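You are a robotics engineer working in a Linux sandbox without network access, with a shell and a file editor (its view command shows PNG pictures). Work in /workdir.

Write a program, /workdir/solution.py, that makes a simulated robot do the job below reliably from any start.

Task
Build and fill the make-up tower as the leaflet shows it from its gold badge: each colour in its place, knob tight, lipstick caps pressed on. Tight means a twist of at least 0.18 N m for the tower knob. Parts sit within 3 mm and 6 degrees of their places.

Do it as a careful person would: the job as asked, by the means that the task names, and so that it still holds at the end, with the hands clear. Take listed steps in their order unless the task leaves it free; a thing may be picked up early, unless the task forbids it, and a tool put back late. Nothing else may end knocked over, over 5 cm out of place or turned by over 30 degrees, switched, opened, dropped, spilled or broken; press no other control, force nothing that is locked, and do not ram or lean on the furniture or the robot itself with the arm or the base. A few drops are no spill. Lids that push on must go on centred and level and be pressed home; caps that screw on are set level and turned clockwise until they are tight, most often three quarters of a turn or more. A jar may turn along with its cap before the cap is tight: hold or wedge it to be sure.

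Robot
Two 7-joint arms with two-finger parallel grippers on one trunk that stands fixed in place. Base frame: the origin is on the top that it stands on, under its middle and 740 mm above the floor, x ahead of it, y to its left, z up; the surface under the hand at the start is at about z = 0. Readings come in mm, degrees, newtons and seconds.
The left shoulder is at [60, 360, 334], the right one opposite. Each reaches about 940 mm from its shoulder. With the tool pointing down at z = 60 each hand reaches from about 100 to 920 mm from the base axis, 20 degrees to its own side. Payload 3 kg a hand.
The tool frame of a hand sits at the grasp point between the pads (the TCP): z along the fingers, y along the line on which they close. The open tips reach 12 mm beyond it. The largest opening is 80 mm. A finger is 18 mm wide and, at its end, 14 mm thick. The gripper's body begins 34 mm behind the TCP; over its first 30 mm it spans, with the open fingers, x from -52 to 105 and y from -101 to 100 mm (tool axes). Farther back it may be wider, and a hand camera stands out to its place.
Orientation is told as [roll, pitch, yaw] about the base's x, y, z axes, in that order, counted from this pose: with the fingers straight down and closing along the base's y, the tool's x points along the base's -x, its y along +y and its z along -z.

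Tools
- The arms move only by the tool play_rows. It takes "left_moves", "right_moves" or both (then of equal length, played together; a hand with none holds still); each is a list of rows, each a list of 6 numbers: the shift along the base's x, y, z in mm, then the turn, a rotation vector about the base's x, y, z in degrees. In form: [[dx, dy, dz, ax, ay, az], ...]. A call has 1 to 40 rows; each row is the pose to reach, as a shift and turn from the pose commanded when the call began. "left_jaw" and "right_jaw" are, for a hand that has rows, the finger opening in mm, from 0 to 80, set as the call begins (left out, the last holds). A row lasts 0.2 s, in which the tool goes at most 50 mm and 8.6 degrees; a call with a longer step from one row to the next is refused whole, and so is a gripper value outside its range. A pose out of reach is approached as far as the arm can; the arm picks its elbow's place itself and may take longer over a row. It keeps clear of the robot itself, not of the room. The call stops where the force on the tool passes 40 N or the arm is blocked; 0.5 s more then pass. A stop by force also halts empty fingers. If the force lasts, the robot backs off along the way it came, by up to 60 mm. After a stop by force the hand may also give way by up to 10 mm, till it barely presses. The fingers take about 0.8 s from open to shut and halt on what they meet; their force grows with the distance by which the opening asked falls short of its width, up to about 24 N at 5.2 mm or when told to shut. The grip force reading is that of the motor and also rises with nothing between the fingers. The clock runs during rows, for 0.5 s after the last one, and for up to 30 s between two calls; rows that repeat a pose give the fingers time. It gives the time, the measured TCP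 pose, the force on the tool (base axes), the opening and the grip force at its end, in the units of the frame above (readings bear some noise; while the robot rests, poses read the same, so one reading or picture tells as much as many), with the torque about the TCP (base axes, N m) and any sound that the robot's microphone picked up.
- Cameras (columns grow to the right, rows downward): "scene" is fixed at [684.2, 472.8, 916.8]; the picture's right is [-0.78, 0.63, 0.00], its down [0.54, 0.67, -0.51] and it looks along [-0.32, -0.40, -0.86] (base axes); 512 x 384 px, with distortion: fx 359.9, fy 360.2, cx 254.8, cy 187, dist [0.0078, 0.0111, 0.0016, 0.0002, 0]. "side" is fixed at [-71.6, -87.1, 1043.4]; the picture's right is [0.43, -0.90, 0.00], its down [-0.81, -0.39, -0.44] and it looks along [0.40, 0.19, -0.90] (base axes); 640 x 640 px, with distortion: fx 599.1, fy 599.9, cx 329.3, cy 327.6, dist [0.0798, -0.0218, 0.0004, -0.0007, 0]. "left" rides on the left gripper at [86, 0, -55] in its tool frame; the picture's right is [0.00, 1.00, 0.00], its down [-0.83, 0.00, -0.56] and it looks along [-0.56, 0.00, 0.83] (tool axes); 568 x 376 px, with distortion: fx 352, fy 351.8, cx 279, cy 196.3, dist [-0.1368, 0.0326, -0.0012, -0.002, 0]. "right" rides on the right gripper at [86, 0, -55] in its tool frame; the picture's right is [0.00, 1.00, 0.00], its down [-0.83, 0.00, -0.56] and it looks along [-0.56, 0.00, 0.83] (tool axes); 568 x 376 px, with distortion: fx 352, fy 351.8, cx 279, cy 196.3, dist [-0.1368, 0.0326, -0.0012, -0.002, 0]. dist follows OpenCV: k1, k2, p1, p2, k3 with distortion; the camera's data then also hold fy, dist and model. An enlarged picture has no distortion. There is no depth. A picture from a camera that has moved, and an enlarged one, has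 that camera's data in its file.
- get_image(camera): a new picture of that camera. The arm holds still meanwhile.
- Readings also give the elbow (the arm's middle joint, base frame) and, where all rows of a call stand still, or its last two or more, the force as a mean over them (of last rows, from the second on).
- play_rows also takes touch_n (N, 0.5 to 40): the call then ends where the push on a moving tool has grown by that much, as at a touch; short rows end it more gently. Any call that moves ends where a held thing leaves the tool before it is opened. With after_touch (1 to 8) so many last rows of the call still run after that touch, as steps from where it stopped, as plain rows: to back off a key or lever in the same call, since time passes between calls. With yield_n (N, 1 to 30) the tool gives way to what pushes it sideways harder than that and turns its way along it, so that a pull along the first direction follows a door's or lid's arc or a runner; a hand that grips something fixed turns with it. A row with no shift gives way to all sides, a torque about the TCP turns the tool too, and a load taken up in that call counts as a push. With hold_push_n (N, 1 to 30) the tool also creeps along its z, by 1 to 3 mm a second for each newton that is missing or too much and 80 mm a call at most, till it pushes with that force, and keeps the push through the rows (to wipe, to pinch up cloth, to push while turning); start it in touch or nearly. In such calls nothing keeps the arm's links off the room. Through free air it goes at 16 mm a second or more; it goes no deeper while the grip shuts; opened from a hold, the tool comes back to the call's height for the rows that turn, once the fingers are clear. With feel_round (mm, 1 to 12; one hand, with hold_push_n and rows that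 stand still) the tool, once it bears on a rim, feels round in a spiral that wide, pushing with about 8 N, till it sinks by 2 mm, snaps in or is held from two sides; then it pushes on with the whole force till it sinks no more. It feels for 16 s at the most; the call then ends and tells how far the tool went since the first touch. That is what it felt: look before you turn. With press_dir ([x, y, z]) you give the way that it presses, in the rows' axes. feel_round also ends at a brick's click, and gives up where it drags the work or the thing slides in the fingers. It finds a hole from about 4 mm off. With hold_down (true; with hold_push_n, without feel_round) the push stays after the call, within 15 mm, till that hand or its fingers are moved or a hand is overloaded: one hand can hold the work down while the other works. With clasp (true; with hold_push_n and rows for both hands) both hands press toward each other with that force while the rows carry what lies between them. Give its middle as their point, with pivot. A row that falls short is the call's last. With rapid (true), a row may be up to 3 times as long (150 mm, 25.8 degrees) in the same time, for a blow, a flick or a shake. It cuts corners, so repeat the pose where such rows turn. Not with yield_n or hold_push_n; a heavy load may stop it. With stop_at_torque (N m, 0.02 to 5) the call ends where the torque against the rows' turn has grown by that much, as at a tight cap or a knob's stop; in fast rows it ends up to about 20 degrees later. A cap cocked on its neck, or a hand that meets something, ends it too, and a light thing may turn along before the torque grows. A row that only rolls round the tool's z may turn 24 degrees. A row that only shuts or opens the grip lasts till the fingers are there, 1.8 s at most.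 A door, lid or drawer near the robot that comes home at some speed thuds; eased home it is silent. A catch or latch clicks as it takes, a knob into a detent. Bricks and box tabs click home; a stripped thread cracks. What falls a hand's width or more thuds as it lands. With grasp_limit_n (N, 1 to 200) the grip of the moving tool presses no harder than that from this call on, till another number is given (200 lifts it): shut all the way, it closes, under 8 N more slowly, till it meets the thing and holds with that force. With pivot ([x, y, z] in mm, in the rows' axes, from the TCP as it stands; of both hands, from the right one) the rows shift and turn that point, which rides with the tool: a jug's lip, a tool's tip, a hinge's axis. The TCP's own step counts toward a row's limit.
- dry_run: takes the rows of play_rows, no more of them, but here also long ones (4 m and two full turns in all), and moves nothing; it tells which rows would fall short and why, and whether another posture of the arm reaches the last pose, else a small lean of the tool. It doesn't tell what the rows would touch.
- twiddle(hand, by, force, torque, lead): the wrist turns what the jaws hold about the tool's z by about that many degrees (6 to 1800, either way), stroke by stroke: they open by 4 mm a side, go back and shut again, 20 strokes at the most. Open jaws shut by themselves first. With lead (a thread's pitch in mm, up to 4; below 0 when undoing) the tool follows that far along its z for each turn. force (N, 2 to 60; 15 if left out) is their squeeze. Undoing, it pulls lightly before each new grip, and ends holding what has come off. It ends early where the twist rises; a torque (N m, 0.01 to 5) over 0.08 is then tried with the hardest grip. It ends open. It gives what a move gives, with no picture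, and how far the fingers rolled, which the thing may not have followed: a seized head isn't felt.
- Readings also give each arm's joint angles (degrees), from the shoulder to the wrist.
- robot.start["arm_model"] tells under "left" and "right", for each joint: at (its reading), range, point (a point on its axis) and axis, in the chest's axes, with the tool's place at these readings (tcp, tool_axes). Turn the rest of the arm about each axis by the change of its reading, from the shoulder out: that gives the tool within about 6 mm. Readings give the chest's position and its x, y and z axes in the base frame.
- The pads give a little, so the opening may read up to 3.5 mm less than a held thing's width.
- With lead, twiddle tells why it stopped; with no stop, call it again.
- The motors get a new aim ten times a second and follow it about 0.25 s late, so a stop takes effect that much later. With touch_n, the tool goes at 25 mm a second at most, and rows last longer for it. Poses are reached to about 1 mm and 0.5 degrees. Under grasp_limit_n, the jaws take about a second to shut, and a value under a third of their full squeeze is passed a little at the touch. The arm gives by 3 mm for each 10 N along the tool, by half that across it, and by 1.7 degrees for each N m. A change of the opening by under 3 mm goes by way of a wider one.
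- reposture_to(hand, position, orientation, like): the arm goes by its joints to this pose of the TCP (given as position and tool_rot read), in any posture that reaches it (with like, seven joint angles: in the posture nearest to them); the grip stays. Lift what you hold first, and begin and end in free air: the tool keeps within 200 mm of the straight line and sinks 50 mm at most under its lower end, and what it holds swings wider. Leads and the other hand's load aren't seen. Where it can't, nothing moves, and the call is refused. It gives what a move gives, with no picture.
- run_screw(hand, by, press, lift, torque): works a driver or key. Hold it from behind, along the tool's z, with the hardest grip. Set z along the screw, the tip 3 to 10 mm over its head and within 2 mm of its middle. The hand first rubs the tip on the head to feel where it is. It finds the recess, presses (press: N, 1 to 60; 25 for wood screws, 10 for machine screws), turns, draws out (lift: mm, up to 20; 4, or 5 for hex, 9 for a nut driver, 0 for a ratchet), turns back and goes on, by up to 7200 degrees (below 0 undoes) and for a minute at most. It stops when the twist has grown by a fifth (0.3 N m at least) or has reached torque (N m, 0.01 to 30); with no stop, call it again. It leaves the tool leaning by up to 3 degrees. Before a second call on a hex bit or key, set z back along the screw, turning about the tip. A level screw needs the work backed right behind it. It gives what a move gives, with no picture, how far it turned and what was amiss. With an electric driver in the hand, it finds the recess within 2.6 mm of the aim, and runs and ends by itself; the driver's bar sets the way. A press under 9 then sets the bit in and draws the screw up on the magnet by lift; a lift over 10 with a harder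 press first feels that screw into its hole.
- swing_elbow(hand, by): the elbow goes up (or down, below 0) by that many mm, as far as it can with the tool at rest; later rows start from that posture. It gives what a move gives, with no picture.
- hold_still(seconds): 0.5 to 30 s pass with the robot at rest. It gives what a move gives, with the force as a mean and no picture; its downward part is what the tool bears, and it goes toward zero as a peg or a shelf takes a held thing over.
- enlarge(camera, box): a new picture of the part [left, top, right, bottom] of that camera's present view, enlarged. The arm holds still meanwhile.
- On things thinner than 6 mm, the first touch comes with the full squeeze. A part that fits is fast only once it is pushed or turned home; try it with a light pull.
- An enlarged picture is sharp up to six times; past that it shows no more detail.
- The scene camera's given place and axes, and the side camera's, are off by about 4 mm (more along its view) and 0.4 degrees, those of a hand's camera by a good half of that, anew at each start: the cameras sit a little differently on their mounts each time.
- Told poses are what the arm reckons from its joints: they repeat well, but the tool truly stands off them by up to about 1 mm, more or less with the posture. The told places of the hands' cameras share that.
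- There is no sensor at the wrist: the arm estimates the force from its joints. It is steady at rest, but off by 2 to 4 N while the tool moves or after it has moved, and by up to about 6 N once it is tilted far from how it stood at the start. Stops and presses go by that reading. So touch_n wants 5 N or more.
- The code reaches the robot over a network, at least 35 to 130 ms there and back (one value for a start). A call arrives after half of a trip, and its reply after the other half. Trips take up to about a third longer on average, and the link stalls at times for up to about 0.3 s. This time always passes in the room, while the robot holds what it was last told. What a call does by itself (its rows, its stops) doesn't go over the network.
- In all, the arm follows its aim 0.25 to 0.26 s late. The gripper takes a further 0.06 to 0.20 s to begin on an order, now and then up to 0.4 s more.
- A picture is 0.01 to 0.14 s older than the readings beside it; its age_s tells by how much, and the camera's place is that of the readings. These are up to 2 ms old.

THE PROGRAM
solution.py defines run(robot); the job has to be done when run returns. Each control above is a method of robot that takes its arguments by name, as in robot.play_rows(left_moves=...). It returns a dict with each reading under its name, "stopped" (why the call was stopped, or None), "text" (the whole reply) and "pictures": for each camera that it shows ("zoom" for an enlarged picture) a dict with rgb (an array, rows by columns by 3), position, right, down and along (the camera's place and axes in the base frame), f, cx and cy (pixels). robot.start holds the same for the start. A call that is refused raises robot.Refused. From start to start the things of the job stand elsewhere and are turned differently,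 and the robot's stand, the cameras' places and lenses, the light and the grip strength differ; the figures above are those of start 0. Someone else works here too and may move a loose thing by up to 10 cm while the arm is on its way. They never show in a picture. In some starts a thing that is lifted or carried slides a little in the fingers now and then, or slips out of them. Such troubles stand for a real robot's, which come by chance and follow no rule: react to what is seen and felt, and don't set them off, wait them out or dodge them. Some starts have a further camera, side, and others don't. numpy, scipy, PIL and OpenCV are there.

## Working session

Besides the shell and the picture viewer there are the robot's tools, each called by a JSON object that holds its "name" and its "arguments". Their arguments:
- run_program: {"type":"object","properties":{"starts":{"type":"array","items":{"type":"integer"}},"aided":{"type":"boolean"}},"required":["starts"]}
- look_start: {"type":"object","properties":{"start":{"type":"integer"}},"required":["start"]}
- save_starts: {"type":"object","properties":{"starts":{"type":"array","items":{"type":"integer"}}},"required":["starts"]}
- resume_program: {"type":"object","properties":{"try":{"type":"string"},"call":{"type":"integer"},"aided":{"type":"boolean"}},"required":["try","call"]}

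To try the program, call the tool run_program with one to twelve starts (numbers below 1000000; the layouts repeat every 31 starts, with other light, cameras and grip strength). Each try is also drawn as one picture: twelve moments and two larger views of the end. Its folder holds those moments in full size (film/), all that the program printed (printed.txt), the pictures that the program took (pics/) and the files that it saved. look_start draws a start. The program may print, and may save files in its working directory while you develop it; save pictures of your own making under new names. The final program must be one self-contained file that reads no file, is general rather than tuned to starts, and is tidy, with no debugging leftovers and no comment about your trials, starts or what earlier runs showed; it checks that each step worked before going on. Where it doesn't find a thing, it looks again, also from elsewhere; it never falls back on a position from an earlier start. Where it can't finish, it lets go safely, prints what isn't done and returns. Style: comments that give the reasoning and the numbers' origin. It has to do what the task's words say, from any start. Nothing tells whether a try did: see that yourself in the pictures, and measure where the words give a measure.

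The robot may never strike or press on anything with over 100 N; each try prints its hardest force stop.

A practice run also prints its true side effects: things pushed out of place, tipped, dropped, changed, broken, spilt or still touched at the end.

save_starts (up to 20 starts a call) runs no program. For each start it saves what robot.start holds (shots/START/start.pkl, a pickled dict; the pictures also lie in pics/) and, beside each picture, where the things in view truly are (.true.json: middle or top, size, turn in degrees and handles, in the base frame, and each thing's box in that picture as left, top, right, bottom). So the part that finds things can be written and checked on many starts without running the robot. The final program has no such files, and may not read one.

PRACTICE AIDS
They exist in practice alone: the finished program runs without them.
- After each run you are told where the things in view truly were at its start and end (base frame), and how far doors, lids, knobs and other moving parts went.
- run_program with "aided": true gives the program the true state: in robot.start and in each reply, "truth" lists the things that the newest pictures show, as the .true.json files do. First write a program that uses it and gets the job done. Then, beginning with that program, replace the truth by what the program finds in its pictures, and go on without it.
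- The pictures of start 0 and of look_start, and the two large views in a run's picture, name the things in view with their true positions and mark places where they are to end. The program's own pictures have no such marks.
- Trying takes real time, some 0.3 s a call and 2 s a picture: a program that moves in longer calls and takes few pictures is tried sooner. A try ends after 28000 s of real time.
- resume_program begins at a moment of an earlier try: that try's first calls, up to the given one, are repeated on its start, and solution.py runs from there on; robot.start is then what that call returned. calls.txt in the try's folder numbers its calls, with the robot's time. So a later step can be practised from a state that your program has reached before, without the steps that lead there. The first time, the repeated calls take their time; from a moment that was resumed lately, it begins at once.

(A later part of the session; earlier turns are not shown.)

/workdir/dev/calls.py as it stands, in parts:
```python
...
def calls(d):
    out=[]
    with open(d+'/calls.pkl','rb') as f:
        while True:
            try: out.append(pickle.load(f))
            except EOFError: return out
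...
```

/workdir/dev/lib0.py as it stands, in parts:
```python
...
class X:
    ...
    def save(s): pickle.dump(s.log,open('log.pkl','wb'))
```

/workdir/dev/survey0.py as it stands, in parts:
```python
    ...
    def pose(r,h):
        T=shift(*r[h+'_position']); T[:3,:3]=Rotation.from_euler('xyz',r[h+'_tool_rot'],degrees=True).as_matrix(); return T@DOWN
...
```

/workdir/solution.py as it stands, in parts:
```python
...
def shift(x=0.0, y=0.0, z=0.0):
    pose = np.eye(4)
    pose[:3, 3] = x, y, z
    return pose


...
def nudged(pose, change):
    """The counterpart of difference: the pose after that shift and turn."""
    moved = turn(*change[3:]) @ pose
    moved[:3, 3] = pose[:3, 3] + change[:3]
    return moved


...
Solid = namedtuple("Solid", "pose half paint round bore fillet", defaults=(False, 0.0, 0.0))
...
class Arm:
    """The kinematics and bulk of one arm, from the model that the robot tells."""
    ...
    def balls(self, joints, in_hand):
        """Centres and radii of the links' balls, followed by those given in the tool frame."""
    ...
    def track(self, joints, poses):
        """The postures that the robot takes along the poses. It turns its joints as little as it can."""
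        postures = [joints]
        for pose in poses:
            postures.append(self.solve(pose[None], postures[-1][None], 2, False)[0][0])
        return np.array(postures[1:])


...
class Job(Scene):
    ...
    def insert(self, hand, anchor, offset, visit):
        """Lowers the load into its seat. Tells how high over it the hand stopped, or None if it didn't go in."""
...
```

{"name": "run_program", "arguments": {"starts": [116,124,131]}}

```text
start 116: the program ran to its end; ended at 1081 s after 599 calls; force stops 0; side effects: none; picture: runs/037_start116/film.png
truly, at the start (base frame, mm): make-up tower base middle [364.0, 205.0, 45.0], turned 63.0 degrees; divider fin middle [290.0, 438.0, 32.0], turned -115.0 degrees; blue night cream pot middle [122.0, 483.0, 17.0], turned 131.0 degrees; red lipstick middle [76.0, -19.0, 32.0], turned 87.0 degrees; divider fin middle [321.0, 424.0, 32.0], turned -115.0 degrees; green clay mask pot middle [222.0, 387.0, 17.0], turned -77.0 degrees; pink lipstick middle [193.0, 285.0, 32.0], turned 175.0 degrees; divider fin middle [352.0, 410.0, 32.0], turned -115.0 degrees; yellow lip butter pot middle [376.0, 569.0, 17.0], turned 112.0 degrees; purple lipstick middle [153.0, 265.0, 32.0], turned 7.0 degrees; divider fin middle [383.0, 395.0, 32.0], turned -115.0 degrees; black eye gel pot middle [344.0, 640.0, 17.0], turned 177.0 degrees; orange lipstick middle [513.0, 57.0, 32.0], turned -4.0 degrees; lipstick tray middle [570.0, 459.0, 11.0], turned 146.0 degrees; gold lipstick cap middle [423.0, 34.0, 19.0], turned -6.0 degrees; gold lipstick cap middle [110.0, -88.0, 19.0], turned 51.0 degrees
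truly, at the end (base frame, mm): make-up tower base middle [365.0, 143.0, 45.0], turned 108.0 degrees; divider fin middle [380.0, 97.0, 42.0], turned 107.0 degrees; blue night cream pot middle [412.0, 118.0, 31.0], turned 43.0 degrees; red lipstick middle [403.0, 154.0, 108.0], turned 152.0 degrees; divider fin middle [320.0, 127.0, 42.0], turned -162.0 degrees; green clay mask pot middle [318.0, 167.0, 31.0], turned 90.0 degrees; pink lipstick middle [326.0, 129.0, 108.0], turned 89.0 degrees; divider fin middle [350.0, 189.0, 42.0], turned -72.0 degrees; yellow lip butter pot middle [341.0, 94.0, 31.0], turned -35.0 degrees; purple lipstick middle [352.0, 180.0, 108.0], turned 70.0 degrees; divider fin middle [411.0, 157.0, 42.0], turned -161.0 degrees; black eye gel pot middle [390.0, 189.0, 31.0], turned -165.0 degrees; orange lipstick middle [377.0, 104.0, 108.0], turned -31.0 degrees; lipstick tray middle [365.0, 142.0, 81.0], turned -162.0 degrees; gold lipstick cap middle [326.0, 129.0, 129.0], turned -94.0 degrees; gold lipstick cap middle [403.0, 154.0, 129.0], turned 38.0 degrees

start 124: the program ran to its end; ended at 1244 s after 666 calls; force stops 0; side effects: none; picture: runs/037_start124/film.png
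truly, at the start (base frame, mm): make-up tower base middle [199.0, 34.0, 45.0], turned -85.0 degrees; divider fin middle [176.0, 226.0, 32.0], turned -104.0 degrees; blue night cream pot middle [364.0, 459.0, 17.0], turned 95.0 degrees; red lipstick middle [466.0, -229.0, 32.0], turned -36.0 degrees; divider fin middle [209.0, 218.0, 32.0], turned -104.0 degrees; green clay mask pot middle [541.0, 427.0, 17.0], turned -8.0 degrees; pink lipstick middle [349.0, -129.0, 32.0], turned -126.0 degrees; divider fin middle [242.0, 209.0, 32.0], turned -104.0 degrees; yellow lip butter pot middle [443.0, 450.0, 17.0], turned -46.0 degrees; purple lipstick middle [326.0, -337.0, 32.0], turned -73.0 degrees; divider fin middle [275.0, 201.0, 32.0], turned -104.0 degrees; black eye gel pot middle [184.0, 422.0, 17.0], turned -75.0 degrees; orange lipstick middle [400.0, -53.0, 32.0], turned -159.0 degrees; lipstick tray middle [412.0, 261.0, 11.0], turned -121.0 degrees; gold lipstick cap middle [186.0, -204.0, 19.0], turned 45.0 degrees; gold lipstick cap middle [485.0, 22.0, 19.0], turned 88.0 degrees
truly, at the end (base frame, mm): make-up tower base middle [299.0, 23.0, 45.0], turned 96.0 degrees; divider fin middle [304.0, -24.0, 42.0], turned -85.0 degrees; blue night cream pot middle [340.0, -10.0, 31.0], turned 39.0 degrees; red lipstick middle [338.0, 27.0, 108.0], turned -31.0 degrees; divider fin middle [252.0, 18.0, 42.0], turned -174.0 degrees; green clay mask pot middle [259.0, 57.0, 31.0], turned 132.0 degrees; pink lipstick middle [259.0, 20.0, 108.0], turned -15.0 degrees; divider fin middle [295.0, 71.0, 42.0], turned -84.0 degrees; yellow lip butter pot middle [265.0, -19.0, 31.0], turned 169.0 degrees; purple lipstick middle [294.0, 64.0, 108.0], turned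 143.0 degrees; divider fin middle [348.0, 29.0, 42.0], turned -174.0 degrees; black eye gel pot middle [334.0, 63.0, 31.0], turned -54.0 degrees; orange lipstick middle [302.0, -16.0, 108.0], turned 42.0 degrees; lipstick tray middle [299.0, 24.0, 81.0], turned -174.0 degrees; gold lipstick cap middle [338.0, 27.0, 129.0], turned 170.0 degrees; gold lipstick cap middle [259.0, 20.0, 129.0], turned 94.0 degrees

start 131: the program ran to its end; ended at 1160 s after 630 calls; force stops 0; side effects: none; picture: runs/037_start131/film.png
truly, at the start (base frame, mm): make-up tower base middle [250.0, -200.0, 45.0], turned -90.0 degrees; divider fin middle [245.0, -17.0, 32.0], turned -68.0 degrees; blue night cream pot middle [24.0, -198.0, 17.0], turned 42.0 degrees; red lipstick middle [160.0, -69.0, 32.0], turned -174.0 degrees; divider fin middle [276.0, -4.0, 32.0], turned -68.0 degrees; green clay mask pot middle [58.0, 131.0, 17.0], turned 103.0 degrees; pink lipstick middle [468.0, -449.0, 32.0], turned 67.0 degrees; divider fin middle [308.0, 8.0, 32.0], turned -68.0 degrees; yellow lip butter pot middle [411.0, 119.0, 17.0], turned -94.0 degrees; purple lipstick middle [244.0, -341.0, 32.0], turned 146.0 degrees; divider fin middle [340.0, 21.0, 32.0], turned -68.0 degrees; black eye gel pot middle [-71.0, -64.0, 17.0], turned 75.0 degrees; orange lipstick middle [345.0, -455.0, 32.0], turned 107.0 degrees; lipstick tray middle [429.0, -148.0, 11.0], turned 6.0 degrees; gold lipstick cap middle [455.0, -331.0, 19.0], turned 92.0 degrees; gold lipstick cap middle [222.0, -417.0, 19.0], turned 105.0 degrees
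truly, at the end (base frame, mm): make-up tower base middle [260.0, -162.0, 45.0], turned 90.0 degrees; divider fin middle [260.0, -113.0, 42.0], turned -89.0 degrees; blue night cream pot middle [297.0, -199.0, 31.0], turned -50.0 degrees; red lipstick middle [300.0, -163.0, 108.0], turned -145.0 degrees; divider fin middle [261.0, -209.0, 42.0], turned 90.0 degrees; green clay mask pot middle [222.0, -124.0, 31.0], turned -123.0 degrees; pink lipstick middle [219.0, -162.0, 108.0], turned -159.0 degrees; divider fin middle [211.0, -162.0, 42.0], turned -180.0 degrees; yellow lip butter pot middle [222.0, -199.0, 31.0], turned 105.0 degrees; purple lipstick middle [260.0, -123.0, 108.0], turned 146.0 degrees; divider fin middle [307.0, -162.0, 42.0], turned -1.0 degrees; black eye gel pot middle [297.0, -125.0, 31.0], turned -107.0 degrees; orange lipstick middle [259.0, -203.0, 108.0], turned 164.0 degrees; lipstick tray middle [260.0, -162.0, 81.0], turned 0.0 degrees; gold lipstick cap middle [259.0, -203.0, 129.0], turned 121.0 degrees; gold lipstick cap middle [300.0, -163.0, 129.0], turned 134.0 degrees
```

```bash
cd /workdir; grep -n -E 'TOWER|moved|TROUBLE|DROPPED|pressed|plan|ASIDE|UNTWIST' runs/037_start116/notes.txt | cut -c1-200 | head -70; cat > dev/hard.py <<'E'
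import sys,glob,pickle,re
for d in sorted(glob.glob('/workdir/runs/'+sys.argv[1])):
    try: f=open(d+'/calls.pkl','rb')
    except FileNotFoundError: continue
    last=None; st=None
    while True:
        try: n,name,k,r=pickle.load(f)
        except EOFError: break
        h=r.get('hardest press of base, trunk or arm so far'); s=r.get('stops so far')
        if name in('play_rows','reposture_to') and (h!=last or s!=st):
            if h or s: print(d[-12:],n,name,h,s,str(r['stopped'])[:110],[ (r[x+'_position'],r[x+'_joint angles']) for x in('left','right') if x+'_moves' in k or k.get('hand')==x])
            last,st=h,s
E
python3 dev/hard.py '03[347]_*' | cut -c1-330
```

```text
20:33 plan directly fin left <381.0 393.9 4.0|65.0> 0.00 5.4 1.41 11 [0.00 0.00 1.00]
21:35 UNTWIST right [30.9 -37.0 -19.3 123.1 -11.5 92.0 10.1] [-8.8 -42.0 -0.30 122.8 -0.30 99.2 -9.2] None
37:54 plan directly fin left <350.2 408.3 4.0|65.0> 15.0 5.9 2.21 11 [0.11 0.23 0.97]
53:73 plan directly fin left <319.4 422.7 4.0|65.0> 15.0 6.5 3.5 11 [0.11 0.23 0.97]
68:95 pressed fin 0.08
70:96 plan directly fin right <288.5 437.0 4.0|65.0> 30.0 2.12 1.64 17 [0.00 0.00 1.00]
71:99 UNTWIST left [-51.4 -48.1 22.6 122.0 17.1 103.2 -31.8] [-8.9 -41.9 -0.20 122.8 -0.30 99.0 -9.2] None
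72:100 TROUBLE OutOfReach('the right hand has no way there')
73:100 plan directly fin left <288.5 437.0 4.0|65.0> 45.0 1.63 1.18 17 [0.30 0.64 0.71]
89:120 plan directly black left <341.9 638.9 0.0|0.1> 22.0 0.93 3.1 53.2 [0.00 0.00 1.00]
104:142 pressed black -0.19
106:143 plan directly yellow left <373.7 567.5 0.0|0.0> 22.0 0.91 8.2 53.2 [0.00 0.00 1.00]
121:165 pressed yellow 0.30
123:166 TOWER right 9.7 8.0 <364.3 204.5 0.0|-26.8> <364.3 144.5 0.0|18.2> 0.00
124:169 UNTWIST left [-89.5 -65.3 33.2 119.1 34.2 117.3 -56.8] [-9.2 -42.0 -0.20 122.9 0.00 98.9 -9.2] None
131:182 moved <364.4 144.5 -0.0|18.1>
135:183 plan directly green right <220.5 385.6 0.0|1.2> 30.0 2.50 3.2 53.2 [0.00 0.00 1.00]
150:206 pressed green 0.71
152:207 plan directly blue left <120.2 483.4 0.0|0.8> 45.0 3.1 2.88 53.2 [0.34 0.62 0.71]
153:209 UNTWIST right [16.9 -44.5 -14.9 122.7 -10.6 100.5 4.0] [-8.9 -42.0 -0.30 122.9 -0.20 99.1 -9.2] None
168:230 pressed blue -0.44
170:231 plan directly tray left <567.5 458.9 0.0|55.8> 0.00 1.40 3.7 41.8 [0.00 0.00 1.00]
183:250 plan directly knob right <139.1 75.3 0.0|1.0> 0.00 0.84 1.04 40 [0.00 0.00 1.00]
242:389 plan directly purple right <151.4 264.7 0.0|0.6> 15.0 8.2 9.5 34 [0.25 -0.06 0.97]
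243:392 TROUBLE OutOfReach('the right hand has no way there')
244:392 plan by_a_spot purple left <151.4 264.7 0.0|0.6> 45.0 5.2 1.08 34 [-0.18 -0.68 0.71]
245:393 TROUBLE OutOfReach('the left hand has no way there')
246:393 plan by_a_spot purple left <151.4 264.7 0.0|0.6> 45.0 6.1 1.08 28 [0.19 -0.68 0.71]
247:394 TROUBLE OutOfReach('the left hand has no way there')
248:394 plan by_a_spot purple left <151.4 264.7 0.0|0.6> 60.0 5.6 1.71 34 [-0.22 -0.84 0.50]
249:395 TROUBLE OutOfReach('the left hand has no way there')
250:395 plan by_a_spot purple right <151.4 264.7 0.0|0.6> 30.0 8.5 1.16 28 [0.13 -0.48 0.87]
254:403 ASIDE
257:411 plan directly purple right <400.0 -280.0 0.0|-165.0> 0.00 2.25 4.0 34 [0.00 0.00 1.00]
273:431 plan directly pink right <192.3 284.1 0.0|0.2> 15.0 2.72 9.5 34 [0.22 -0.13 0.97]
274:433 UNTWIST right [-35.4 -44.4 14.6 122.6 10.4 100.4 -22.9] [-9.1 -42.1 -0.20 122.9 -0.10 99.0 -9.2] None
290:452 plan directly orange right <512.9 57.3 0.0|0.3> 0.00 0.83 4.0 34 [0.00 0.00 1.00]
306:471 plan by_a_spot red left <75.0 -20.3 0.0|0.4> 45.0 2.36 1.16 34 [0.61 -0.35 0.71]
307:473 UNTWIST right [24.0 -41.9 -17.7 122.7 -12.0 97.3 10.1] [-9.1 -42.0 -0.30 122.9 0.00 99.0 -9.5] None
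311:481 ASIDE
314:489 plan directly red right <380.0 -280.0 0.0|30.0> 0.00 2.68 4.0 34 [0.00 0.00 1.00]
330:509 plan directly cap right <424.9 -116.1 0.0|0.8> 0.00 0.84 2.09 34.6 [0.00 0.00 1.00]
345:530 pressed cap 0.92
347:531 plan directly cap right <421.6 34.1 0.0|0.7> 0.00 1.09 2.09 34.6 [0.00 0.00 1.00]
362:552 pressed cap 0.79
364:553 plan directly cap right <202.5 238.7 0.0|1.1> 0.00 2.78 2.09 34.6 [0.00 0.00 1.00]
379:574 pressed cap 0.69
381:575 plan directly cap left <109.1 -88.3 0.0|1.0> 30.0 1.13 2.05 34.6 [0.00 0.00 1.00]
396:597 pressed cap 0.13
/033_start38 607 play_rows 45 N 1 stopped in row 6 (left hand): the arm was blocked (forearm on something outside); the commanded pose is now th [([457.9, -334.8, 72.6], [57.6, 55.9, 1.4, 81.5, -33.8, 14.2, -135.4])]
/033_start38 641 play_rows 45 N 2 stopped in row 7 (left hand): the arm was blocked (forearm on something outside); the commanded pose is now th [([458.7, -336.3, 69.6], [59.0, 56.5, -0.1, 80.9, -31.2, 14.1, 44.0])]
/033_start38 674 play_rows 54 N 3 stopped in row 9 (left hand): the arm was blocked (forearm on something outside); the commanded pose is now th [([456.8, -335.8, 56.7], [45.9, 61.2, 20.8, 74.1, -65.3, 32.3, -103.5])]
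/033_start51 263 play_rows None 1, the hardest at 41 N stopped in row 1 (left hand): the force on the tool passed its limit at 41 N (the readings are from after the  [([309.6, 68.5, 110.3], [-17.8, 1.6, 66.3, 159.0, -4.1, 20.8, 112.3])]
/033_start51 284 play_rows None 2, the hardest at 41 N stopped in row 1 (left hand): the force on the tool passed its limit at 41 N (the readings are from after the  [([309.7, 67.8, 110.3], [-16.9, 1.7, 65.4, 159.0, -3.7, 20.4, 112.0])]
/033_start51 285 play_rows None 3, the hardest at 42 N stopped in row 7 (left hand): the force on the tool passed its limit at 42 N (the readings are from after the  [([309.8, 67.4, 109.0], [-26.2, 3.8, 73.4, 158.7, -9.9, 20.7, 69.8])]
/033_start51 314 play_rows None 4, the hardest at 45 N stopped in row 1 (left hand): the force on the tool passed its limit at 45 N (the readings are from after the  [([309.7, 68.0, 110.5], [-17.5, 1.6, 66.1, 159.0, -4.0, 20.7, 112.1])]
/033_start51 315 play_rows None 5, the hardest at 50 N stopped in row 3 (left hand): the force on the tool passed its limit at 50 N (the readings are from after the  [([310.3, 68.1, 110.7], [-17.7, 1.6, 66.2, 158.9, -4.0, 20.7, 110.0])]
037_start116 34 play_rows 58 N 1 stopped in row 18 (right hand): the arm was blocked (forearm on something outside); the commanded pose is now  [([422.1, -344.4, 522.3], [30.9, -37.0, -19.3, 123.1, -11.5, 92.0, 10.1])]
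037_start116 472 play_rows 58 N 2 stopped in row 18 (right hand): the arm was blocked (forearm on something outside); the commanded pose is now  [([386.9, -390.2, 546.1], [24.0, -41.9, -17.7, 122.7, -12.0, 97.3, 10.1])]
037_start124 144 play_rows None 1 stopped in row 15 (right hand): the arm was blocked (arm near the robot's body); the commanded pose is now the [([183.3, 421.8, 179.0], [56.6, 64.3, 36.7, 52.3, -2.7, 69.4, -89.8])]
```

```bash
cd /workdir; grep -h -E ' moved ' runs/03[0-9]_*/notes.txt | cut -c1-100 | head -60; sed -n 105,176p runs/035_start116/calls.txt | awk '{printf "%s %s %s | ", $1,$2,$4} NR%6==0{print ""}'
```

```text
147 moved None <273.3 39.5 0.1|44.5 s0.1>
71 moved None <310.7 230.1 0.1|-93.7>
127 moved None <340.4 220.6 -0.0|-4.0 s0.1>
150 moved None <361.0 210.5 -0.0|41.2 s0.1>
275 moved None <361.6 210.1 -0.0|131.4 s0.1>
155 moved None <264.5 16.8 0.1|-92.7>
144 moved None <260.2 -149.8 0.0|-89.9>
52 moved None <243.8 -166.2 -0.1|-37.9>
221 moved None <264.1 -146.1 -0.1|-127.6>
105 moved None <370.8 60.5 -0.1|135.0 s0.1>
205 moved None <322.6 -50.9 0.0|65.6>
200 moved None <364.3 145.5 -0.0|18.3>
374 moved None <353.2 47.2 0.1|100.9>
398 moved None <352.3 47.8 0.1|-123.9>
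146 moved None <273.3 39.1 0.0|44.5>
155 moved None <264.4 16.8 0.1|-92.8>
144 moved None <259.9 -149.8 -0.1|-90.1>
227 moved None <259.7 -149.9 -0.0|-0.1 s0.1>
414 moved None <359.3 47.4 -0.0|-87.2>
63 moved None <352.9 46.5 -0.0|100.7 s0.1>
104 moved None <354.7 45.7 0.0|10.7 s0.1>
181 moved None <284.9 79.5 0.1|166.4>
350 moved None <285.1 80.2 0.2|121.2>
57 moved None <226.2 -54.9 -0.0|145.7 s0.1>
213 moved None <375.6 15.7 0.0|142.7 s0.1>
613 moved None <434.2 -144.4 -0.1|142.8 s0.1>
652 moved None <374.3 -114.4 -0.1|7.6 s0.1>
695 moved None <293.7 46.4 -0.1|7.3>
737 moved None <435.1 -152.7 -0.2|7.3>
777 moved None <425.3 -52.6 -0.2|-37.7>
815 moved None <285.3 46.9 -0.2|-37.7 s0.1>
853 moved None <446.2 -152.6 -0.1|-37.7 s0.1>
890 moved None <426.8 -43.0 -0.1|-38.1 s0.1>
216 moved None <363.7 -18.6 -0.0|-128.6>
359 moved None <363.9 -17.8 -0.1|-83.5 s0.1>
601 moved None <443.8 -77.9 -0.2|-128.8 s0.1>
706 moved None <422.7 -47.5 -0.1|-129.0 s0.1>
746 moved None <421.4 -47.3 -0.0|-173.9 s0.1>
785 moved None <421.4 -47.3 -0.1|-129.4 s0.1>
825 moved None <421.7 -47.0 0.0|-84.1 s0.1>
865 moved None <422.0 -47.8 -0.0|-128.7 s0.1>
908 moved None <342.6 -28.0 0.1|-128.9 s0.1>
281 moved None <320.7 -223.7 0.1|95.2 s0.1>
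320 moved None <320.5 -214.3 0.0|-174.4 s0.1>
63 moved None <352.9 46.3 -0.0|100.7>
109 moved None <357.2 46.4 -0.1|11.2 s0.1>
329 moved None <278.1 66.4 -0.1|-34.0 s0.1>
376 moved None <307.5 -3.1 -0.1|11.0>
430 moved None <367.5 156.3 -0.2|10.8>
480 moved None <378.3 56.2 -0.1|10.8 s0.1>
620 moved None <298.2 55.5 -0.1|10.8 s0.1>
858 moved None <338.8 34.1 -0.2|10.9 s0.1>
897 moved None <339.6 33.4 -0.1|145.7 s0.1>
934 moved None <339.7 33.3 -0.1|-169.1 s0.1>
1059 moved None <339.7 32.1 -0.0|-123.9 s0.1>
134 moved None <299.6 13.1 0.1|-85.5>
161 moved None <299.7 12.7 0.1|-130.5>
144 moved None <260.0 -159.4 -0.0|-90.0>
232 moved None <259.8 -158.9 -0.1|0.7 s0.1>
152 moved None <320.5 -222.7 0.0|95.4 s0.1>
105 198.2 play_rows | 106 198.3 get_image | 107 201.2 play_rows | 108 202.4 play_rows | 109 204.0 play_rows | 110 204.2 dry_run | 
111 209.8 play_rows | 112 211.6 play_rows | 113 211.7 get_image | 114 213.4 play_rows | 115 213.5 get_image | 116 220.7 play_rows | 
117 221.7 play_rows | 118 223.5 play_rows | 119 224.5 play_rows | 120 224.6 get_image | 121 226.3 dry_run | 122 226.4 dry_run | 
123 231.6 play_rows | 124 233.0 play_rows | 125 233.1 get_image | 126 234.5 play_rows | 127 234.6 get_image | 128 237.4 play_rows | 
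129 238.9 play_rows | 130 240.5 play_rows | 131 240.7 dry_run | 132 246.3 play_rows | 133 246.4 get_image | 134 248.1 play_rows | 
135 248.2 get_image | 136 251.8 play_rows | 137 253.0 play_rows | 138 254.8 play_rows | 139 256.2 play_rows | 140 256.3 get_image | 
141 258.2 play_rows | 142 261.1 play_rows | 143 262.5 play_rows | 144 263.3 dry_run | 145 263.5 dry_run | 146 267.1 play_rows | 
147 267.2 get_image | 148 268.5 play_rows | 149 268.6 get_image | 150 271.4 play_rows | 151 273.1 play_rows | 152 274.7 play_rows | 
153 274.9 dry_run | 154 280.5 play_rows | 155 283.9 play_rows | 156 284.0 get_image | 157 285.9 play_rows | 158 286.0 get_image | 
159 289.6 play_rows | 160 290.6 play_rows | 161 292.4 play_rows | 162 293.6 play_rows | 163 293.7 get_image | 164 295.7 play_rows | 
165 298.6 play_rows | 166 299.8 play_rows | 167 325.2 play_rows | 168 326.2 play_rows | 169 329.3 reposture_to | 170 329.5 dry_run | 
171 329.6 dry_run | 172 334.6 play_rows | 173 336.8 play_rows | 174 336.9 get_image | 175 339.4 play_rows | 176 339.5 get_image | 
```

```bash
cd /workdir; python3 - <<'E'
import json,glob,numpy as np
for f in sorted(glob.glob('runs/035_start116/pics/2[0-9]*_right.json')):
    d=json.load(open(f)); p=np.array(d['position']); a=np.array(d['along']); h=a[:2]/np.linalg.norm(a[:2])
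    print(f[-14:],p,np.round(p[:2]+190*h,1), np.round(np.degrees(np.arctan2(h[1],h[0])),1), np.round(a,3), np.round(d['right'],3))
E
python3 - <<'E'
import pickle,glob,numpy as np,sys
sys.path.insert(0,'/workdir')
import solution as S
d=pickle.load(open(sorted(glob.glob('/workdir/runs/037_start116/state_*'))[0],'rb'))
for w in d['walls']:
    w=S.Solid(*w); print(w.pose[:3,3]-w.half, w.pose[:3,3]+w.half)
st=d['start']; chest=S.shift(*st['chest position'])
arm=S.Arm(st['arm_model']['right'],chest)
print(arm.shoulder)
for j in ([30.9,-37.0,-19.3,123.1,-11.5,92.0,10.1],[24.0,-41.9,-17.7,122.7,-12.0,97.3,10.1],[-8.8,-42,-.3,122.8,-.3,99.2,-9.2]):
    c,r=arm.balls(np.array([j]),np.zeros((0,4)))
    print(np.round(np.c_[c[0],r]).astype(int).tolist()); print((c[0,:,1]-r).min(), (c[0,:,0]-r).min())
E
head -22 runs/037_start116/notes.txt | cut -c1-200
```

```text
204_right.json [445.  231.5 198.6] [264.7 171.6] -161.6 [-0.535 -0.178 -0.826] [ 0.312 -0.95   0.002]
206_right.json [446.4 230.3 170.1] [265.5 172.3] -162.2 [-0.536 -0.172 -0.826] [ 0.302 -0.953  0.002]
214_right.json [403.6 220.3 209.2] [316.5  51.4] -117.3 [-0.257 -0.499 -0.828] [ 0.891 -0.454 -0.003]
220_right.json [176.9 396.7 202.1] [361.8 352.8] -13.4 [ 0.072 -0.017 -0.997] [0.238 0.971 0.001]
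222_right.json [179.3 397.  174. ] [364.3 353.8] -13.1 [ 0.073 -0.017 -0.997] [0.238 0.971 0.001]
228_right.json [359.4 150.2 193.7] [205.3 261.3] 144.2 [-0.063  0.046 -0.997] [-0.564 -0.826 -0.002]
230_right.json [358.  150.4 166. ] [203.9 261.5] 144.2 [-0.063  0.046 -0.997] [-0.556 -0.831 -0.003]
236_right.json [358.2 150.2 216.6] [203.2 260.1] 144.7 [-0.064  0.045 -0.997] [-0.556 -0.831 -0.002]
242_right.json [554.5 146.7 320.4] [364.5 146.6] -180.0 [-0.557 -0.    -0.83 ] [ 0.001 -1.    -0.   ]
247_right.json [175.2 147.3 319.9] [365.2 147.9] 0.2 [ 0.562  0.002 -0.827] [0.    1.    0.002]
250_right.json [365.5 -43.4 319.7] [365.1 146.6] 90.1 [-0.001  0.563 -0.827] [-1.    -0.005 -0.002]
254_right.json [510.  175.7 320.4] [320.  175.4] -179.9 [-0.56  -0.001 -0.828] [ 0.002 -1.    -0.001]
257_right.json [156.3  80.3 319. ] [320.8 175.4] 30.0 [ 0.488  0.282 -0.826] [-0.504  0.864 -0.003]
260_right.json [415.8  11.1 319.5] [320.9 175.7] 120.0 [-0.282  0.488 -0.826] [-0.868 -0.497  0.002]
263_right.json [554.4 146.8 259.4] [364.4 145.2] -179.5 [-0.562 -0.005 -0.827] [ 0.001 -1.     0.005]
268_right.json [174.6 145.7 259.4] [364.6 146.4] 0.2 [ 0.565  0.002 -0.825] [-0.002  1.     0.001]
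271_right.json [364.7 -43.7 260.1] [366.  146.3] 89.6 [ 0.004  0.56  -0.828] [-1.     0.    -0.005]
275_right.json [554.4 146.4 319.7] [364.4 146.5] 180.0 [-0.562  0.    -0.827] [ 0.001 -1.    -0.001]
279_right.json [175.2 145.7 320. ] [365.2 145.4] -0.1 [ 0.564 -0.001 -0.826] [ 0.     1.    -0.001]
282_right.json [364.6 -43.8 319.7] [365.5 146.2] 89.7 [ 0.003  0.561 -0.828] [-1.     0.002 -0.002]
286_right.json [553.9 145.3 319.1] [363.9 145.8] 179.9 [-0.563  0.001 -0.826] [-0.    -1.    -0.002]
290_right.json [174.9 145.8 319.6] [364.9 146.3] 0.2 [ 0.563  0.002 -0.827] [0.    1.    0.002]
293_right.json [363.5 -43.1 319.8] [364.6 146.9] 89.7 [ 0.003  0.561 -0.828] [-1.     0.    -0.004]
297_right.json [554.4 146.  319.4] [364.4 143.4] -179.2 [-0.562 -0.008 -0.827] [ 0.006 -1.     0.006]
[-2000. -2000.     0.] [2000. -598. 2000.]
[-2000.   858.     0.] [2000. 2000. 2000.]
[  733. -2000.     0.] [2000. 2000. 2000.]
[  60.1 -360.1  334. ]
[[97, -422, 334, 58], [60, -360, 334, 58], [23, -298, 334, 58], [27, -380, 384, 60], [-5, -399, 435, 60], [-38, -419, 485, 60], [-70, -438, 536, 60], [-103, -458, 586, 60], [-22, -501, 622, 58], [-36, -449, 633, 58], [-50, -397, 644, 58], [-35, -466, 714, 56], [27, -450, 717, 56], [89, -433, 719, 56], [151, -417, 722, 56], [213, -401, 724, 56], [275, -384, 727, 56], [356, -440, 729, 52], [345, -399, 729, 52], [334, -358, 729, 52]]
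-559.3245096238031 -163.1069914468357
[[89, -426, 334, 58], [60, -360, 334, 58], [31, -294, 334, 58], [22, -377, 381, 60], [-17, -394, 428, 60], [-56, -412, 475, 60], [-94, -429, 522, 60], [-133, -446, 569, 60], [-59, -498, 611, 58], [-69, -445, 622, 58], [-79, -392, 633, 58], [-77, -464, 702, 56], [-14, -454, 710, 56], [48, -444, 719, 56], [111, -434, 727, 56], [174, -424, 736, 56], [236, -414, 744, 56], [311, -478, 753, 52], [304, -436, 753, 52], [297, -394, 753, 52]]
-556.0866286259818 -192.72470583883668
[[49, -431, 334, 58], [60, -360, 334, 58], [71, -289, 334, 58], [18, -354, 381, 60], [-24, -347, 428, 60], [-65, -341, 475, 60], [-107, -334, 522, 60], [-149, -328, 569, 60], [-97, -392, 624, 58], [-88, -338, 624, 58], [-80, -283, 624, 58], [-101, -336, 705, 56], [-39, -346, 716, 56], [23, -356, 726, 56], [86, -366, 736, 56], [148, -376, 746, 56], [211, -386, 757, 56], [261, -470, 767, 52], [268, -428, 767, 52], [274, -386, 767, 52]]
-521.5738449387923 -208.92149547380677
26 width -1 504.0 0.29 756.0 0.09
26 width 1 -892.0 0.05 768.0 0.00
26 base <588.0 124.0 0.0|-8.0> [[0.64 <363.1 204.4 0.0|3.8>] [0.08 <595.6 448.3 0.0|0.0>] [0.01 <-9.2 114.5 0.0|-0.0>]]
26 tray [[0.59 <567.5 458.9 0.0|55.8>] [0.05 <297.7 336.0 0.0|23.1>] [0.04 <-78.7 -130.9 0.0|8.0>]]
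26 fin rack [[0.71 <334.8 415.5 0.0|65.0>] [0.01 <165.9 286.0 0.0|13.4>] [0.01 <270.4 -41.0 0.0|0.0>]]
26 wooden rack [[0.95 <258.9 -40.6 0.0|90.0>] [0.09 <-140.3 -43.4 0.0|142.0>] [0.04 <486.7 -472.3 0.0|-0.6>]]
26 yellow [[0.95 <373.7 567.5 0.0|0.0>] [0.14 <191.8 243.5 0.0|0.1>] [0.12 <134.3 66.3 0.0|0.1>]]
26 green [[0.86 <220.5 385.6 0.0|1.2>]]
26 blue [[0.90 <120.2 483.4 0.0|0.8>] [0 <-178.8 -79.8 0.0|-0.0>]]
26 red [[0.42 <75.0 -20.3 0.0|0.4>] [0.41 <74.9 -20.2 0.0|0.4>] [0.20 <192.4 283.8 0.0|0.3>]]
26 orange [[0.55 <512.9 57.3 0.0|0.3>] [0.03 <-55.3 698.4 0.0|0.0>] [0.02 <192.6 283.9 0.0|0.1>]]
26 pink [[0.54 <192.3 284.1 0.0|0.2>] [0.54 <192.3 284.1 0.0|0.2>] [0.05 <151.4 265.1 0.0|0.5>]]
26 purple [[0.42 <151.4 264.7 0.0|0.6>] [0.42 <151.4 264.7 0.0|0.6>]]
26 knob [[0.77 <139.1 75.3 0.0|1.0>] [0.44 <424.4 36.0 0.0|0.3>] [0.33 <106.5 -85.8 0.0|0.4>]]
26 cap [[0.92 <421.6 34.1 0.0|0.7>] [0.87 <424.9 -116.1 0.0|0.8>] [0.84 <202.5 238.7 0.0|1.1>] [0.84 <109.1 -88.3 0.0|1.0>] [0.10 <-75.8 732.2 0.0|0.0>] [0.09 <-79.6 -256.3 0.0|-0.0>]]
26 black [[0.86 <341.9 638.9 0.0|0.1>] [0.47 <133.3 455.4 0.0|0.1>] [0.25 <620.6 -463.0 0.0|-0.0>]]
26 fin []
26 base []
33 badge <364.7 205.2 0.0|-27.2> [0.92 0.30 0.30 0.00] 0.62
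33 plan directly fin left <381.0 393.9 4.0|65.0> 0.00 5.4 1.41 11 [0.00 0.00 1.00]
35 UNTWIST right [30.9 -37.0 -19.3 123.1 -11.5 92.0 10.1] [-8.8 -42.0 -0.30 122.8 -0.30 99.2 -9.2] None
39 locate fin [1.74 1.36 0.10 -0.13 -0.28 0.51] 0.75
```

```bash
cd /workdir; python3 - <<'E'
import pickle,numpy as np
f=open('runs/037_start116/calls.pkl','rb')
while True:
    n,name,k,r=pickle.load(f)
    if 172<=n<=207 or 28<=n<=35:
        print(n,name,r.get('right_position'),r.get('right_tool_rot'),r.get('right_force'),r.get('right_width'),(r['stopped'] or '')[:50],[np.round(p['position'],1) for p in r.get('pictures',{}).values()] if name=='get_image' else '')
    if n>207: break
E
sed -n 123,151p runs/037_start116/notes.txt; python3 -c "
from PIL import Image, ImageDraw
ns=['204','206','214','220']
W=Image.new('RGB',(568*2,376*2))
for i,n in enumerate(ns):
    im=Image.open(f'runs/035_start116/pics/{n}_right.png').convert('RGB'); ImageDraw.Draw(im).text((5,5),n,fill='yellow'); W.paste(im,(568*(i%2),376*(i//2)))
W.save('/tmp/v.png')"
```

```text
28 play_rows [463.1, 167.8, 216.1] [3.8, -2.9, 165.9] [1.1, -1.6, 0.0] 80.0  
29 play_rows [466.6, 204.4, 169.8] [0.1, 0.2, -179.9] [-0.5, 0.4, 0.1] 80.0  
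30 get_image None None None None  [array([552.5, 204.1, 224.8])]
31 dry_run None None None None  
32 play_rows [273.3, 152.1, 169.9] [0.1, 0.0, 29.8] [1.0, -0.8, 2.2] 80.0  
33 get_image None None None None  [array([199.1, 109. , 224.7])]
34 play_rows [422.1, -344.4, 522.3] [0.0, -0.2, 4.7] [0.7, -2.4, 0.7] 80.0 stopped in row 18 (right hand): the arm was blocke 
35 reposture_to [359.4, -409.4, 560.1] [-0.1, 0.0, 0.1] [1.4, -1.8, 0.4] 80.0  
172 play_rows [474.7, 68.7, 319.6] [0.0, 0.2, 154.4] [0.5, -0.8, 0.3] 80.0  
173 play_rows [364.0, 204.7, 143.7] [-0.1, 0.1, -161.7] [-0.6, -0.5, 2.2] 80.0  
174 get_image None None None None  [array([445.6, 231. , 198.6])]
175 play_rows [365.1, 204.6, 115.1] [0.0, -0.2, -162.3] [1.2, -0.4, 0.0] 46.0  
176 get_image None None None None  [array([446.9, 230.5, 169.9])]
177 play_rows [365.1, 205.4, 63.1] [0.0, -0.2, -162.3] [0.4, -0.3, 0.9] 46.0  
178 play_rows [365.2, 205.0, 63.1] [0.0, -0.2, -162.2] [1.1, 0.4, 2.1] 36.7  
179 play_rows [364.9, 144.5, 71.4] [0.0, -0.2, -117.1] [-0.6, 0.1, -5.9] 36.7  
180 play_rows [365.0, 143.9, 63.1] [0.0, -0.1, -116.6] [-1.0, -1.1, 0.9] 36.7  
181 play_rows [364.8, 143.6, 63.1] [0.0, -0.1, -116.6] [0.5, 0.8, -0.2] 45.6  
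182 play_rows [364.5, 144.1, 142.1] [0.0, -0.1, -116.6] [0.0, 1.3, 1.7] 45.6  
183 get_image None None None None  [array([403. , 220.6, 197. ])]
184 dry_run None None None None  
185 dry_run None None None None  
186 play_rows [304.0, 300.6, 209.6] [15.8, -4.3, 87.9] [0.6, -0.7, 1.1] 79.6  
187 play_rows [222.2, 385.4, 111.6] [-0.3, 30.2, -13.9] [0.2, 0.1, -0.3] 79.6  
188 get_image None None None None  [array([177.4, 396.4, 201.9])]
189 play_rows [224.8, 387.0, 84.0] [-0.2, 30.2, -13.9] [-0.1, 0.3, 0.0] 53.4  
190 get_image None None None None  [array([179.7, 398.1, 174.3])]
191 play_rows [224.1, 386.8, 32.7] [0.2, 30.0, -13.7] [0.5, 0.3, 1.9] 53.4  
192 play_rows [224.7, 386.6, 32.1] [0.2, 30.0, -13.7] [0.6, 0.3, 1.0] 37.8  
193 play_rows [224.9, 386.8, 111.7] [0.1, 30.0, -13.8] [-1.5, -0.6, -1.1] 37.8  
194 dry_run None None None None  
195 play_rows [313.1, 183.8, 210.0] [-4.9, 26.0, 137.8] [0.4, 0.4, 1.1] 37.8  
196 play_rows [316.3, 168.4, 101.2] [0.0, 30.3, 153.1] [0.3, 0.7, 2.7] 37.8  
197 get_image None None None None  [array([357.8, 147. , 191.8])]
198 play_rows [315.8, 168.3, 73.8] [0.0, 30.2, 153.5] [0.2, -0.9, 1.7] 37.8  
199 get_image None None None None  [array([357.6, 146.6, 163.7])]
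200 play_rows [315.3, 167.6, 45.9] [0.1, 30.1, 153.5] [-0.9, -2.1, 3.2] 37.8 stopped in row 11 (right hand): the force on the t 
201 play_rows [315.4, 167.6, 45.9] [0.1, 30.1, 153.5] [-1.3, -1.0, 3.2] 46.0  
202 play_rows [314.9, 167.0, 125.8] [0.1, 30.1, 153.6] [0.5, -0.9, 0.7] 46.0  
203 play_rows [314.9, 167.1, 125.6] [0.1, 30.1, 153.6] [-0.1, -0.3, 0.7] 0.0  
204 get_image None None None None  [array([356.9, 146.2, 216.1])]
205 play_rows [319.4, 166.9, 88.3] [0.0, 30.1, 153.5] [-0.4, -0.6, 2.9] 0.0  
206 play_rows [319.0, 166.9, 62.6] [0.1, 30.1, 153.6] [0.7, 0.3, 4.2] 0.0 stopped in row 11 (right hand): the force on the t 
207 play_rows [319.3, 165.6, 106.7] [0.1, 30.1, 153.6] [0.9, -0.2, 1.8] 0.0  
166 TOWER right 9.7 8.0 <364.3 204.5 0.0|-26.8> <364.3 144.5 0.0|18.2> 0.00
169 UNTWIST left [-89.5 -65.3 33.2 119.1 34.2 117.3 -56.8] [-9.2 -42.0 -0.20 122.9 0.00 98.9 -9.2] None
174 locate base [0.88 0.63 0.15 0.00 0.00 -0.36] 0.48
174 locate base [-0.00 -0.00 0.08 0.00 0.00 0.03] 0.49
174 tower 0.48
176 locate base [-0.06 0.12 0.31 0.00 0.00 0.07] 0.47
176 tower 0.44
178 grasp None 36.7 [0.05 -0.26 -0.40 -0.06 0.19 -0.13] [1.10 0.40 2.10]
182 moved <364.4 144.5 -0.0|18.1>
183 locate base [0.26 -0.77 0.28 0.00 0.00 0.28] 0.48
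183 locate base [-0.01 0.05 0.23 0.00 0.00 0.07] 0.49
183 tower 0.48
183 plan directly green right <220.5 385.6 0.0|1.2> 30.0 2.50 3.2 53.2 [0.00 0.00 1.00]
188 locate green [2.43 1.21 0.31 0.00 0.00 -0.03] 0.82
190 locate green [-0.09 0.07 0.49 0.00 0.00 -0.04] 0.85
192 grasp None 37.8 [0.12 0.11 0.07 0.17 -0.04 0.09] [0.60 0.30 1.00]
197 locate base [-0.02 -0.50 0.47 0.00 -0.00 -0.20] 0.31
197 locate base [-0.04 0.08 0.46 0.00 0.00 0.05] 0.32
197 tower 0.31
199 locate base [-0.09 -0.27 0.22 0.00 -0.00 0.16] 0.28
199 tower 0.28
200 down [-0.09 0.02 -0.22 -0.04 -0.09 -0.09] [-0.90 -2.10 3.2]
203 released 0.00
204 locate base [0.43 0.23 0.35 -0.00 0.00 -0.14] 0.31
204 locate base [-0.00 0.04 0.32 0.00 0.00 0.08] 0.33
204 tower 0.32
204 sits green [-1.29 0.71 -0.70 -0.00 -0.00 -0.02] 0.25
206 pressed green 0.71
207 DONE 7
```

View /tmp/v.png

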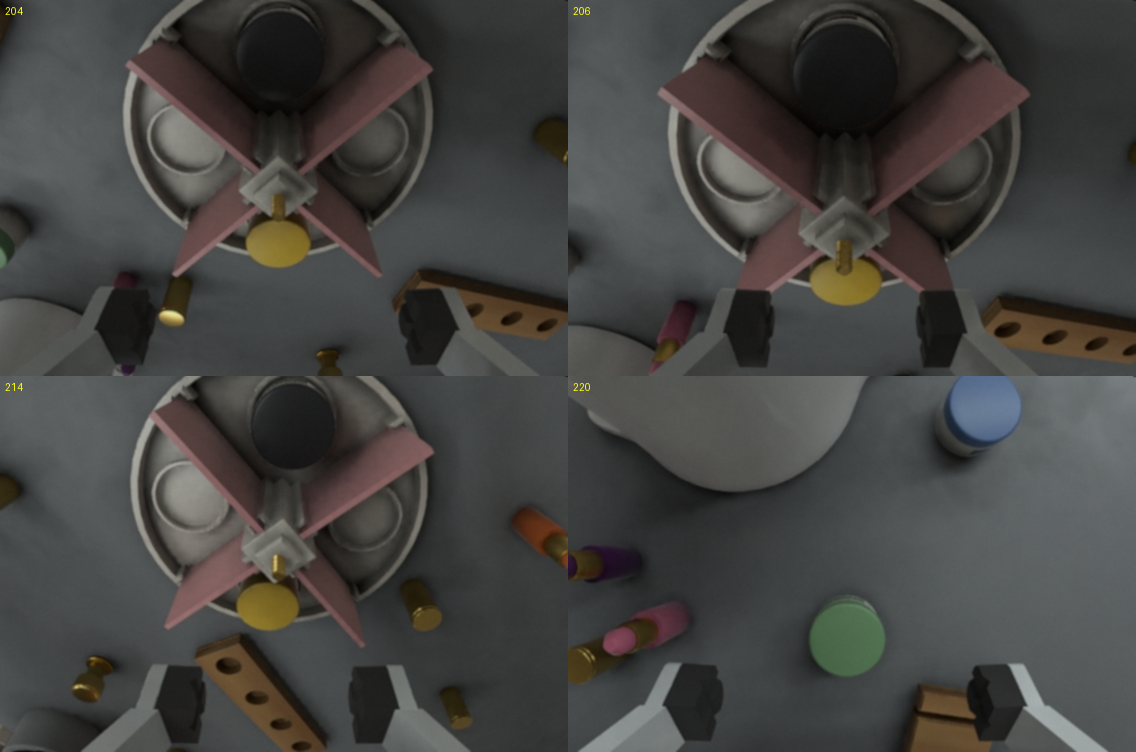

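```bash
cd /workdir; python3 - <<'E'
import pickle,glob,numpy as np,sys
sys.path.insert(0,'/workdir')
import solution as S
np.set_printoptions(suppress=True,linewidth=200)
d=pickle.load(open(sorted(glob.glob('/workdir/runs/037_start116/state_*'))[0],'rb'))
st=d['start']; chest=S.shift(*st['chest position'])
arm=S.Arm(st['arm_model']['right'],chest)
f=open('runs/037_start116/calls.pkl','rb'); prev=None
from scipy.spatial.transform import Rotation as R
while True:
    try: n,name,k,r=pickle.load(f)
    except EOFError: break
    if n in (34,472):
        p=S.shift(*prev['right_position']); p[:3,:3]=R.from_euler('xyz',prev['right_tool_rot'],degrees=True).as_matrix(); p=p@S.DOWN
        poses=[S.nudged(p,np.array(row)) for row in k['right_moves']]
        js=arm.track(np.array(prev['right_joint angles']),poses)
        print(n,prev['right_joint angles'],r['text'][-600:], r['time']-prev['time'], r['right_elbow'])
        c,rad=arm.balls(js,np.zeros((0,4)))
        for i,(j,q) in enumerate(zip(js,poses)): print(i+1,np.round(q[:3,3]),np.round(j),np.round((c[i,:,1]-rad).min()),np.round(c[i,9]))
    if 'right_position' in r: prev=r
E
python3 -c "
from PIL import Image
a=Image.open('runs/037_start116/pics/000_scene.png').convert('RGB');b=Image.open('runs/037_start116/pics/000_side.png').convert('RGB');c=Image.open('runs/037_start116/pics/000_right.png').convert('RGB')
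W=Image.new('RGB',(1300,900));W.paste(a,(0,0));W.paste(b,(650,0));W.paste(c,(0,500));W.save('/tmp/v.png')"; cat runs/037_start116/pics/000_scene.json runs/037_start116/pics/000_side.json
```

```text
34 [66.1, 14.3, 1.3, 126.1, -0.3, 39.6, 37.8] .7, -2.4, 0.7]
right_ft_torque: [0.24, 0.12, -0.1]
right_width: 80.0
right_finger_force: 0.0
right_joint angles: [30.9, -37.0, -19.3, 123.1, -11.5, 92.0, 10.1]
right_elbow: [-36.2, -448.9, 633.0]
right joints allow a turn about the tool's z of: [200.0, -280.0]
the right forearm leant on something, up to 61 N
chest position: [0.1, -0.1, 334.0]
chest axes: [[1.0, 0.0, 0.0], [0.0, 1.0, 0.0], [0.0, 0.0, 1.0]]
hardest press of base, trunk or arm so far: 58 N
stops so far: 1
stopped in row 18 (right hand): the arm was blocked (forearm on something outside); the commanded pose is now the measured one 10.099999999999994 [-36.2, -448.9, 633.0]
1 [273. 152. 210.] [ 66.  10.   1. 125.  -0.  45.  38.] -447.0 [ 114. -234.  631.]
2 [307. 132. 233.] [ 64.   7.  -0. 125.   0.  48.  35.] -450.0 [ 115. -250.  637.]
3 [338. 109. 255.] [ 62.   5.  -2. 125.   0.  51.  32.] -452.0 [ 115. -266.  642.]
4 [367.  84. 277.] [ 59.   2.  -4. 125.   0.  53.  30.] -455.0 [ 113. -283.  647.]
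5 [393.  55. 300.] [ 57.  -1.  -6. 124.   0.  56.  28.] -457.0 [ 109. -299.  651.]
6 [416.  23. 322.] [ 55.  -4.  -8. 124.  -0.  59.  26.] -459.0 [ 105. -316.  655.]
7 [435. -10. 344.] [ 53.  -7. -10. 124.  -1.  62.  24.] -461.0 [  99. -333.  657.]
8 [451. -46. 366.] [ 51.  -9. -12. 124.  -2.  65.  22.] -463.0 [  91. -349.  659.]
9 [464. -83. 387.] [ 50. -13. -14. 124.  -3.  68.  20.] -473.0 [  81. -366.  660.]
10 [ 472. -122.  409.] [ 48. -16. -16. 124.  -4.  71.  18.] -487.0 [  70. -383.  660.]
11 [ 475. -161.  429.] [ 46. -19. -18. 124.  -6.  75.  17.] -505.0 [  57. -399.  658.]
12 [ 474. -201.  450.] [ 44. -23. -19. 123.  -7.  78.  16.] -521.0 [  43. -414.  656.]
13 [ 468. -241.  470.] [ 42. -26. -20. 123.  -9.  82.  15.] -537.0 [  26. -429.  651.]
14 [ 456. -279.  490.] [ 40. -30. -22. 123. -11.  86.  14.] -552.0 [   8. -443.  646.]
15 [ 440. -317.  509.] [ 38. -34. -22. 123. -12.  90.  13.] -564.0 [ -12. -456.  638.]
16 [ 418. -351.  527.] [ 36. -39. -23. 123. -14.  94.  13.] -575.0 [ -34. -466.  628.]
17 [ 392. -383.  544.] [ 33. -43. -23. 122. -15.  98.  12.] -584.0 [ -56. -475.  617.]
18 [ 360. -410.  560.] [ 31. -48. -22. 122. -16. 103.  12.] -589.0 [ -79. -481.  604.]
19 [ 360. -410.  560.] [ 31. -48. -22. 122. -16. 103.  12.] -589.0 [ -79. -481.  604.]
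472 [52.0, 13.7, 3.6, 123.9, -1.1, 42.6, 83.0] 0, -0.7, 0.4]
right_ft_torque: [0.13, 0.01, -0.01]
right_width: 0.0
right_finger_force: 23.9
right_joint angles: [24.0, -41.9, -17.7, 122.7, -12.0, 97.3, 10.1]
right_elbow: [-69.0, -445.0, 621.9]
right joints allow a turn about the tool's z of: [220.0, -330.0]
the right forearm leant on something, up to 54 N
chest position: [0.1, -0.1, 334.0]
chest axes: [[1.0, 0.0, 0.0], [0.0, 1.0, 0.0], [0.0, 0.0, 1.0]]
hardest press of base, trunk or arm so far: 58 N
stops so far: 2
stopped in row 18 (right hand): the arm was blocked (forearm on something outside); the commanded pose is now the measured one 9.0 [-69.0, -445.0, 621.9]
1 [378. 104. 210.] [ 52.  11.   4. 123.  -1.  46.  83.] -462.0 [ 144. -244.  628.]
2 [403.  79. 234.] [ 50.   8.   3. 123.  -0.  49.  77.] -465.0 [ 140. -261.  635.]
3 [426.  52. 259.] [ 47.   5.   1. 123.  -0.  52.  72.] -467.0 [ 135. -277.  641.]
4 [447.  22. 283.] [ 45.   2.  -0. 123.   0.  55.  67.] -469.0 [ 128. -293.  646.]
5 [464.  -9. 307.] [ 43.  -1.  -2. 123.   0.  58.  62.] -471.0 [ 120. -309.  651.]
6 [478. -43. 331.] [ 41.  -4.  -4. 123.  -0.  61.  57.] -472.0 [ 110. -324.  655.]
7 [488. -78. 355.] [ 40.  -7.  -6. 123.  -1.  64.  52.] -474.0 [  99. -339.  658.]
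8 [ 495. -114.  378.] [ 38. -10.  -8. 123.  -1.  67.  47.] -475.0 [  87. -354.  659.]
9 [ 497. -150.  401.] [ 37. -13. -10. 123.  -2.  70.  42.] -476.0 [  73. -368.  660.]
10 [ 496. -187.  424.] [ 35. -17. -12. 123.  -4.  74.  37.] -491.0 [  58. -383.  660.]
11 [ 490. -224.  445.] [ 34. -21. -14. 123.  -5.  77.  33.] -506.0 [  41. -397.  658.]
12 [ 479. -260.  467.] [ 33. -24. -16. 123.  -6.  81.  29.] -520.0 [  23. -410.  655.]
13 [ 465. -296.  487.] [ 31. -28. -17. 123.  -8.  85.  25.] -534.0 [   4. -423.  650.]
14 [ 445. -329.  507.] [ 30. -33. -19. 123. -10.  89.  21.] -546.0 [ -17. -436.  642.]
15 [ 421. -359.  526.] [ 29. -37. -20. 123. -12.  93.  17.] -558.0 [ -38. -447.  633.]
16 [ 392. -387.  544.] [ 28. -42. -20. 122. -13.  97.  13.] -568.0 [ -61. -458.  621.]
17 [ 360. -410.  560.] [ 28. -47. -20. 122. -15. 102.  10.] -577.0 [ -83. -467.  607.]
18 [ 360. -410.  560.] [ 28. -47. -20. 122. -15. 102.  10.] -577.0 [ -83. -467.  607.]
{"position": [-5.5, -124.7, 938.2], "right": [0.7477, -0.664, 0.0], "down": [-0.5857, -0.6595, -0.4713], "along": [0.3129, 0.3524, -0.882], "f": 369.5, "cx": 254.8, "cy": 187.0, "fy": 369.8, "dist": [0.0078, 0.0111, 0.0016, 0.0002, 0], "model": "radial", "age_s": 0.092}{"position": [442.0, 1160.4, 387.1], "right": [-0.9901, 0.1402, 0.0], "down": [0.0438, 0.3097, -0.9498], "along": [-0.1332, -0.9404, -0.3128], "f": 652.2, "cx": 329.3, "cy": 327.6, "fy": 653.1, "dist": [0.0798, -0.0218, 0.0004, -0.0007, 0], "model": "radial", "age_s": 0.087}
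```

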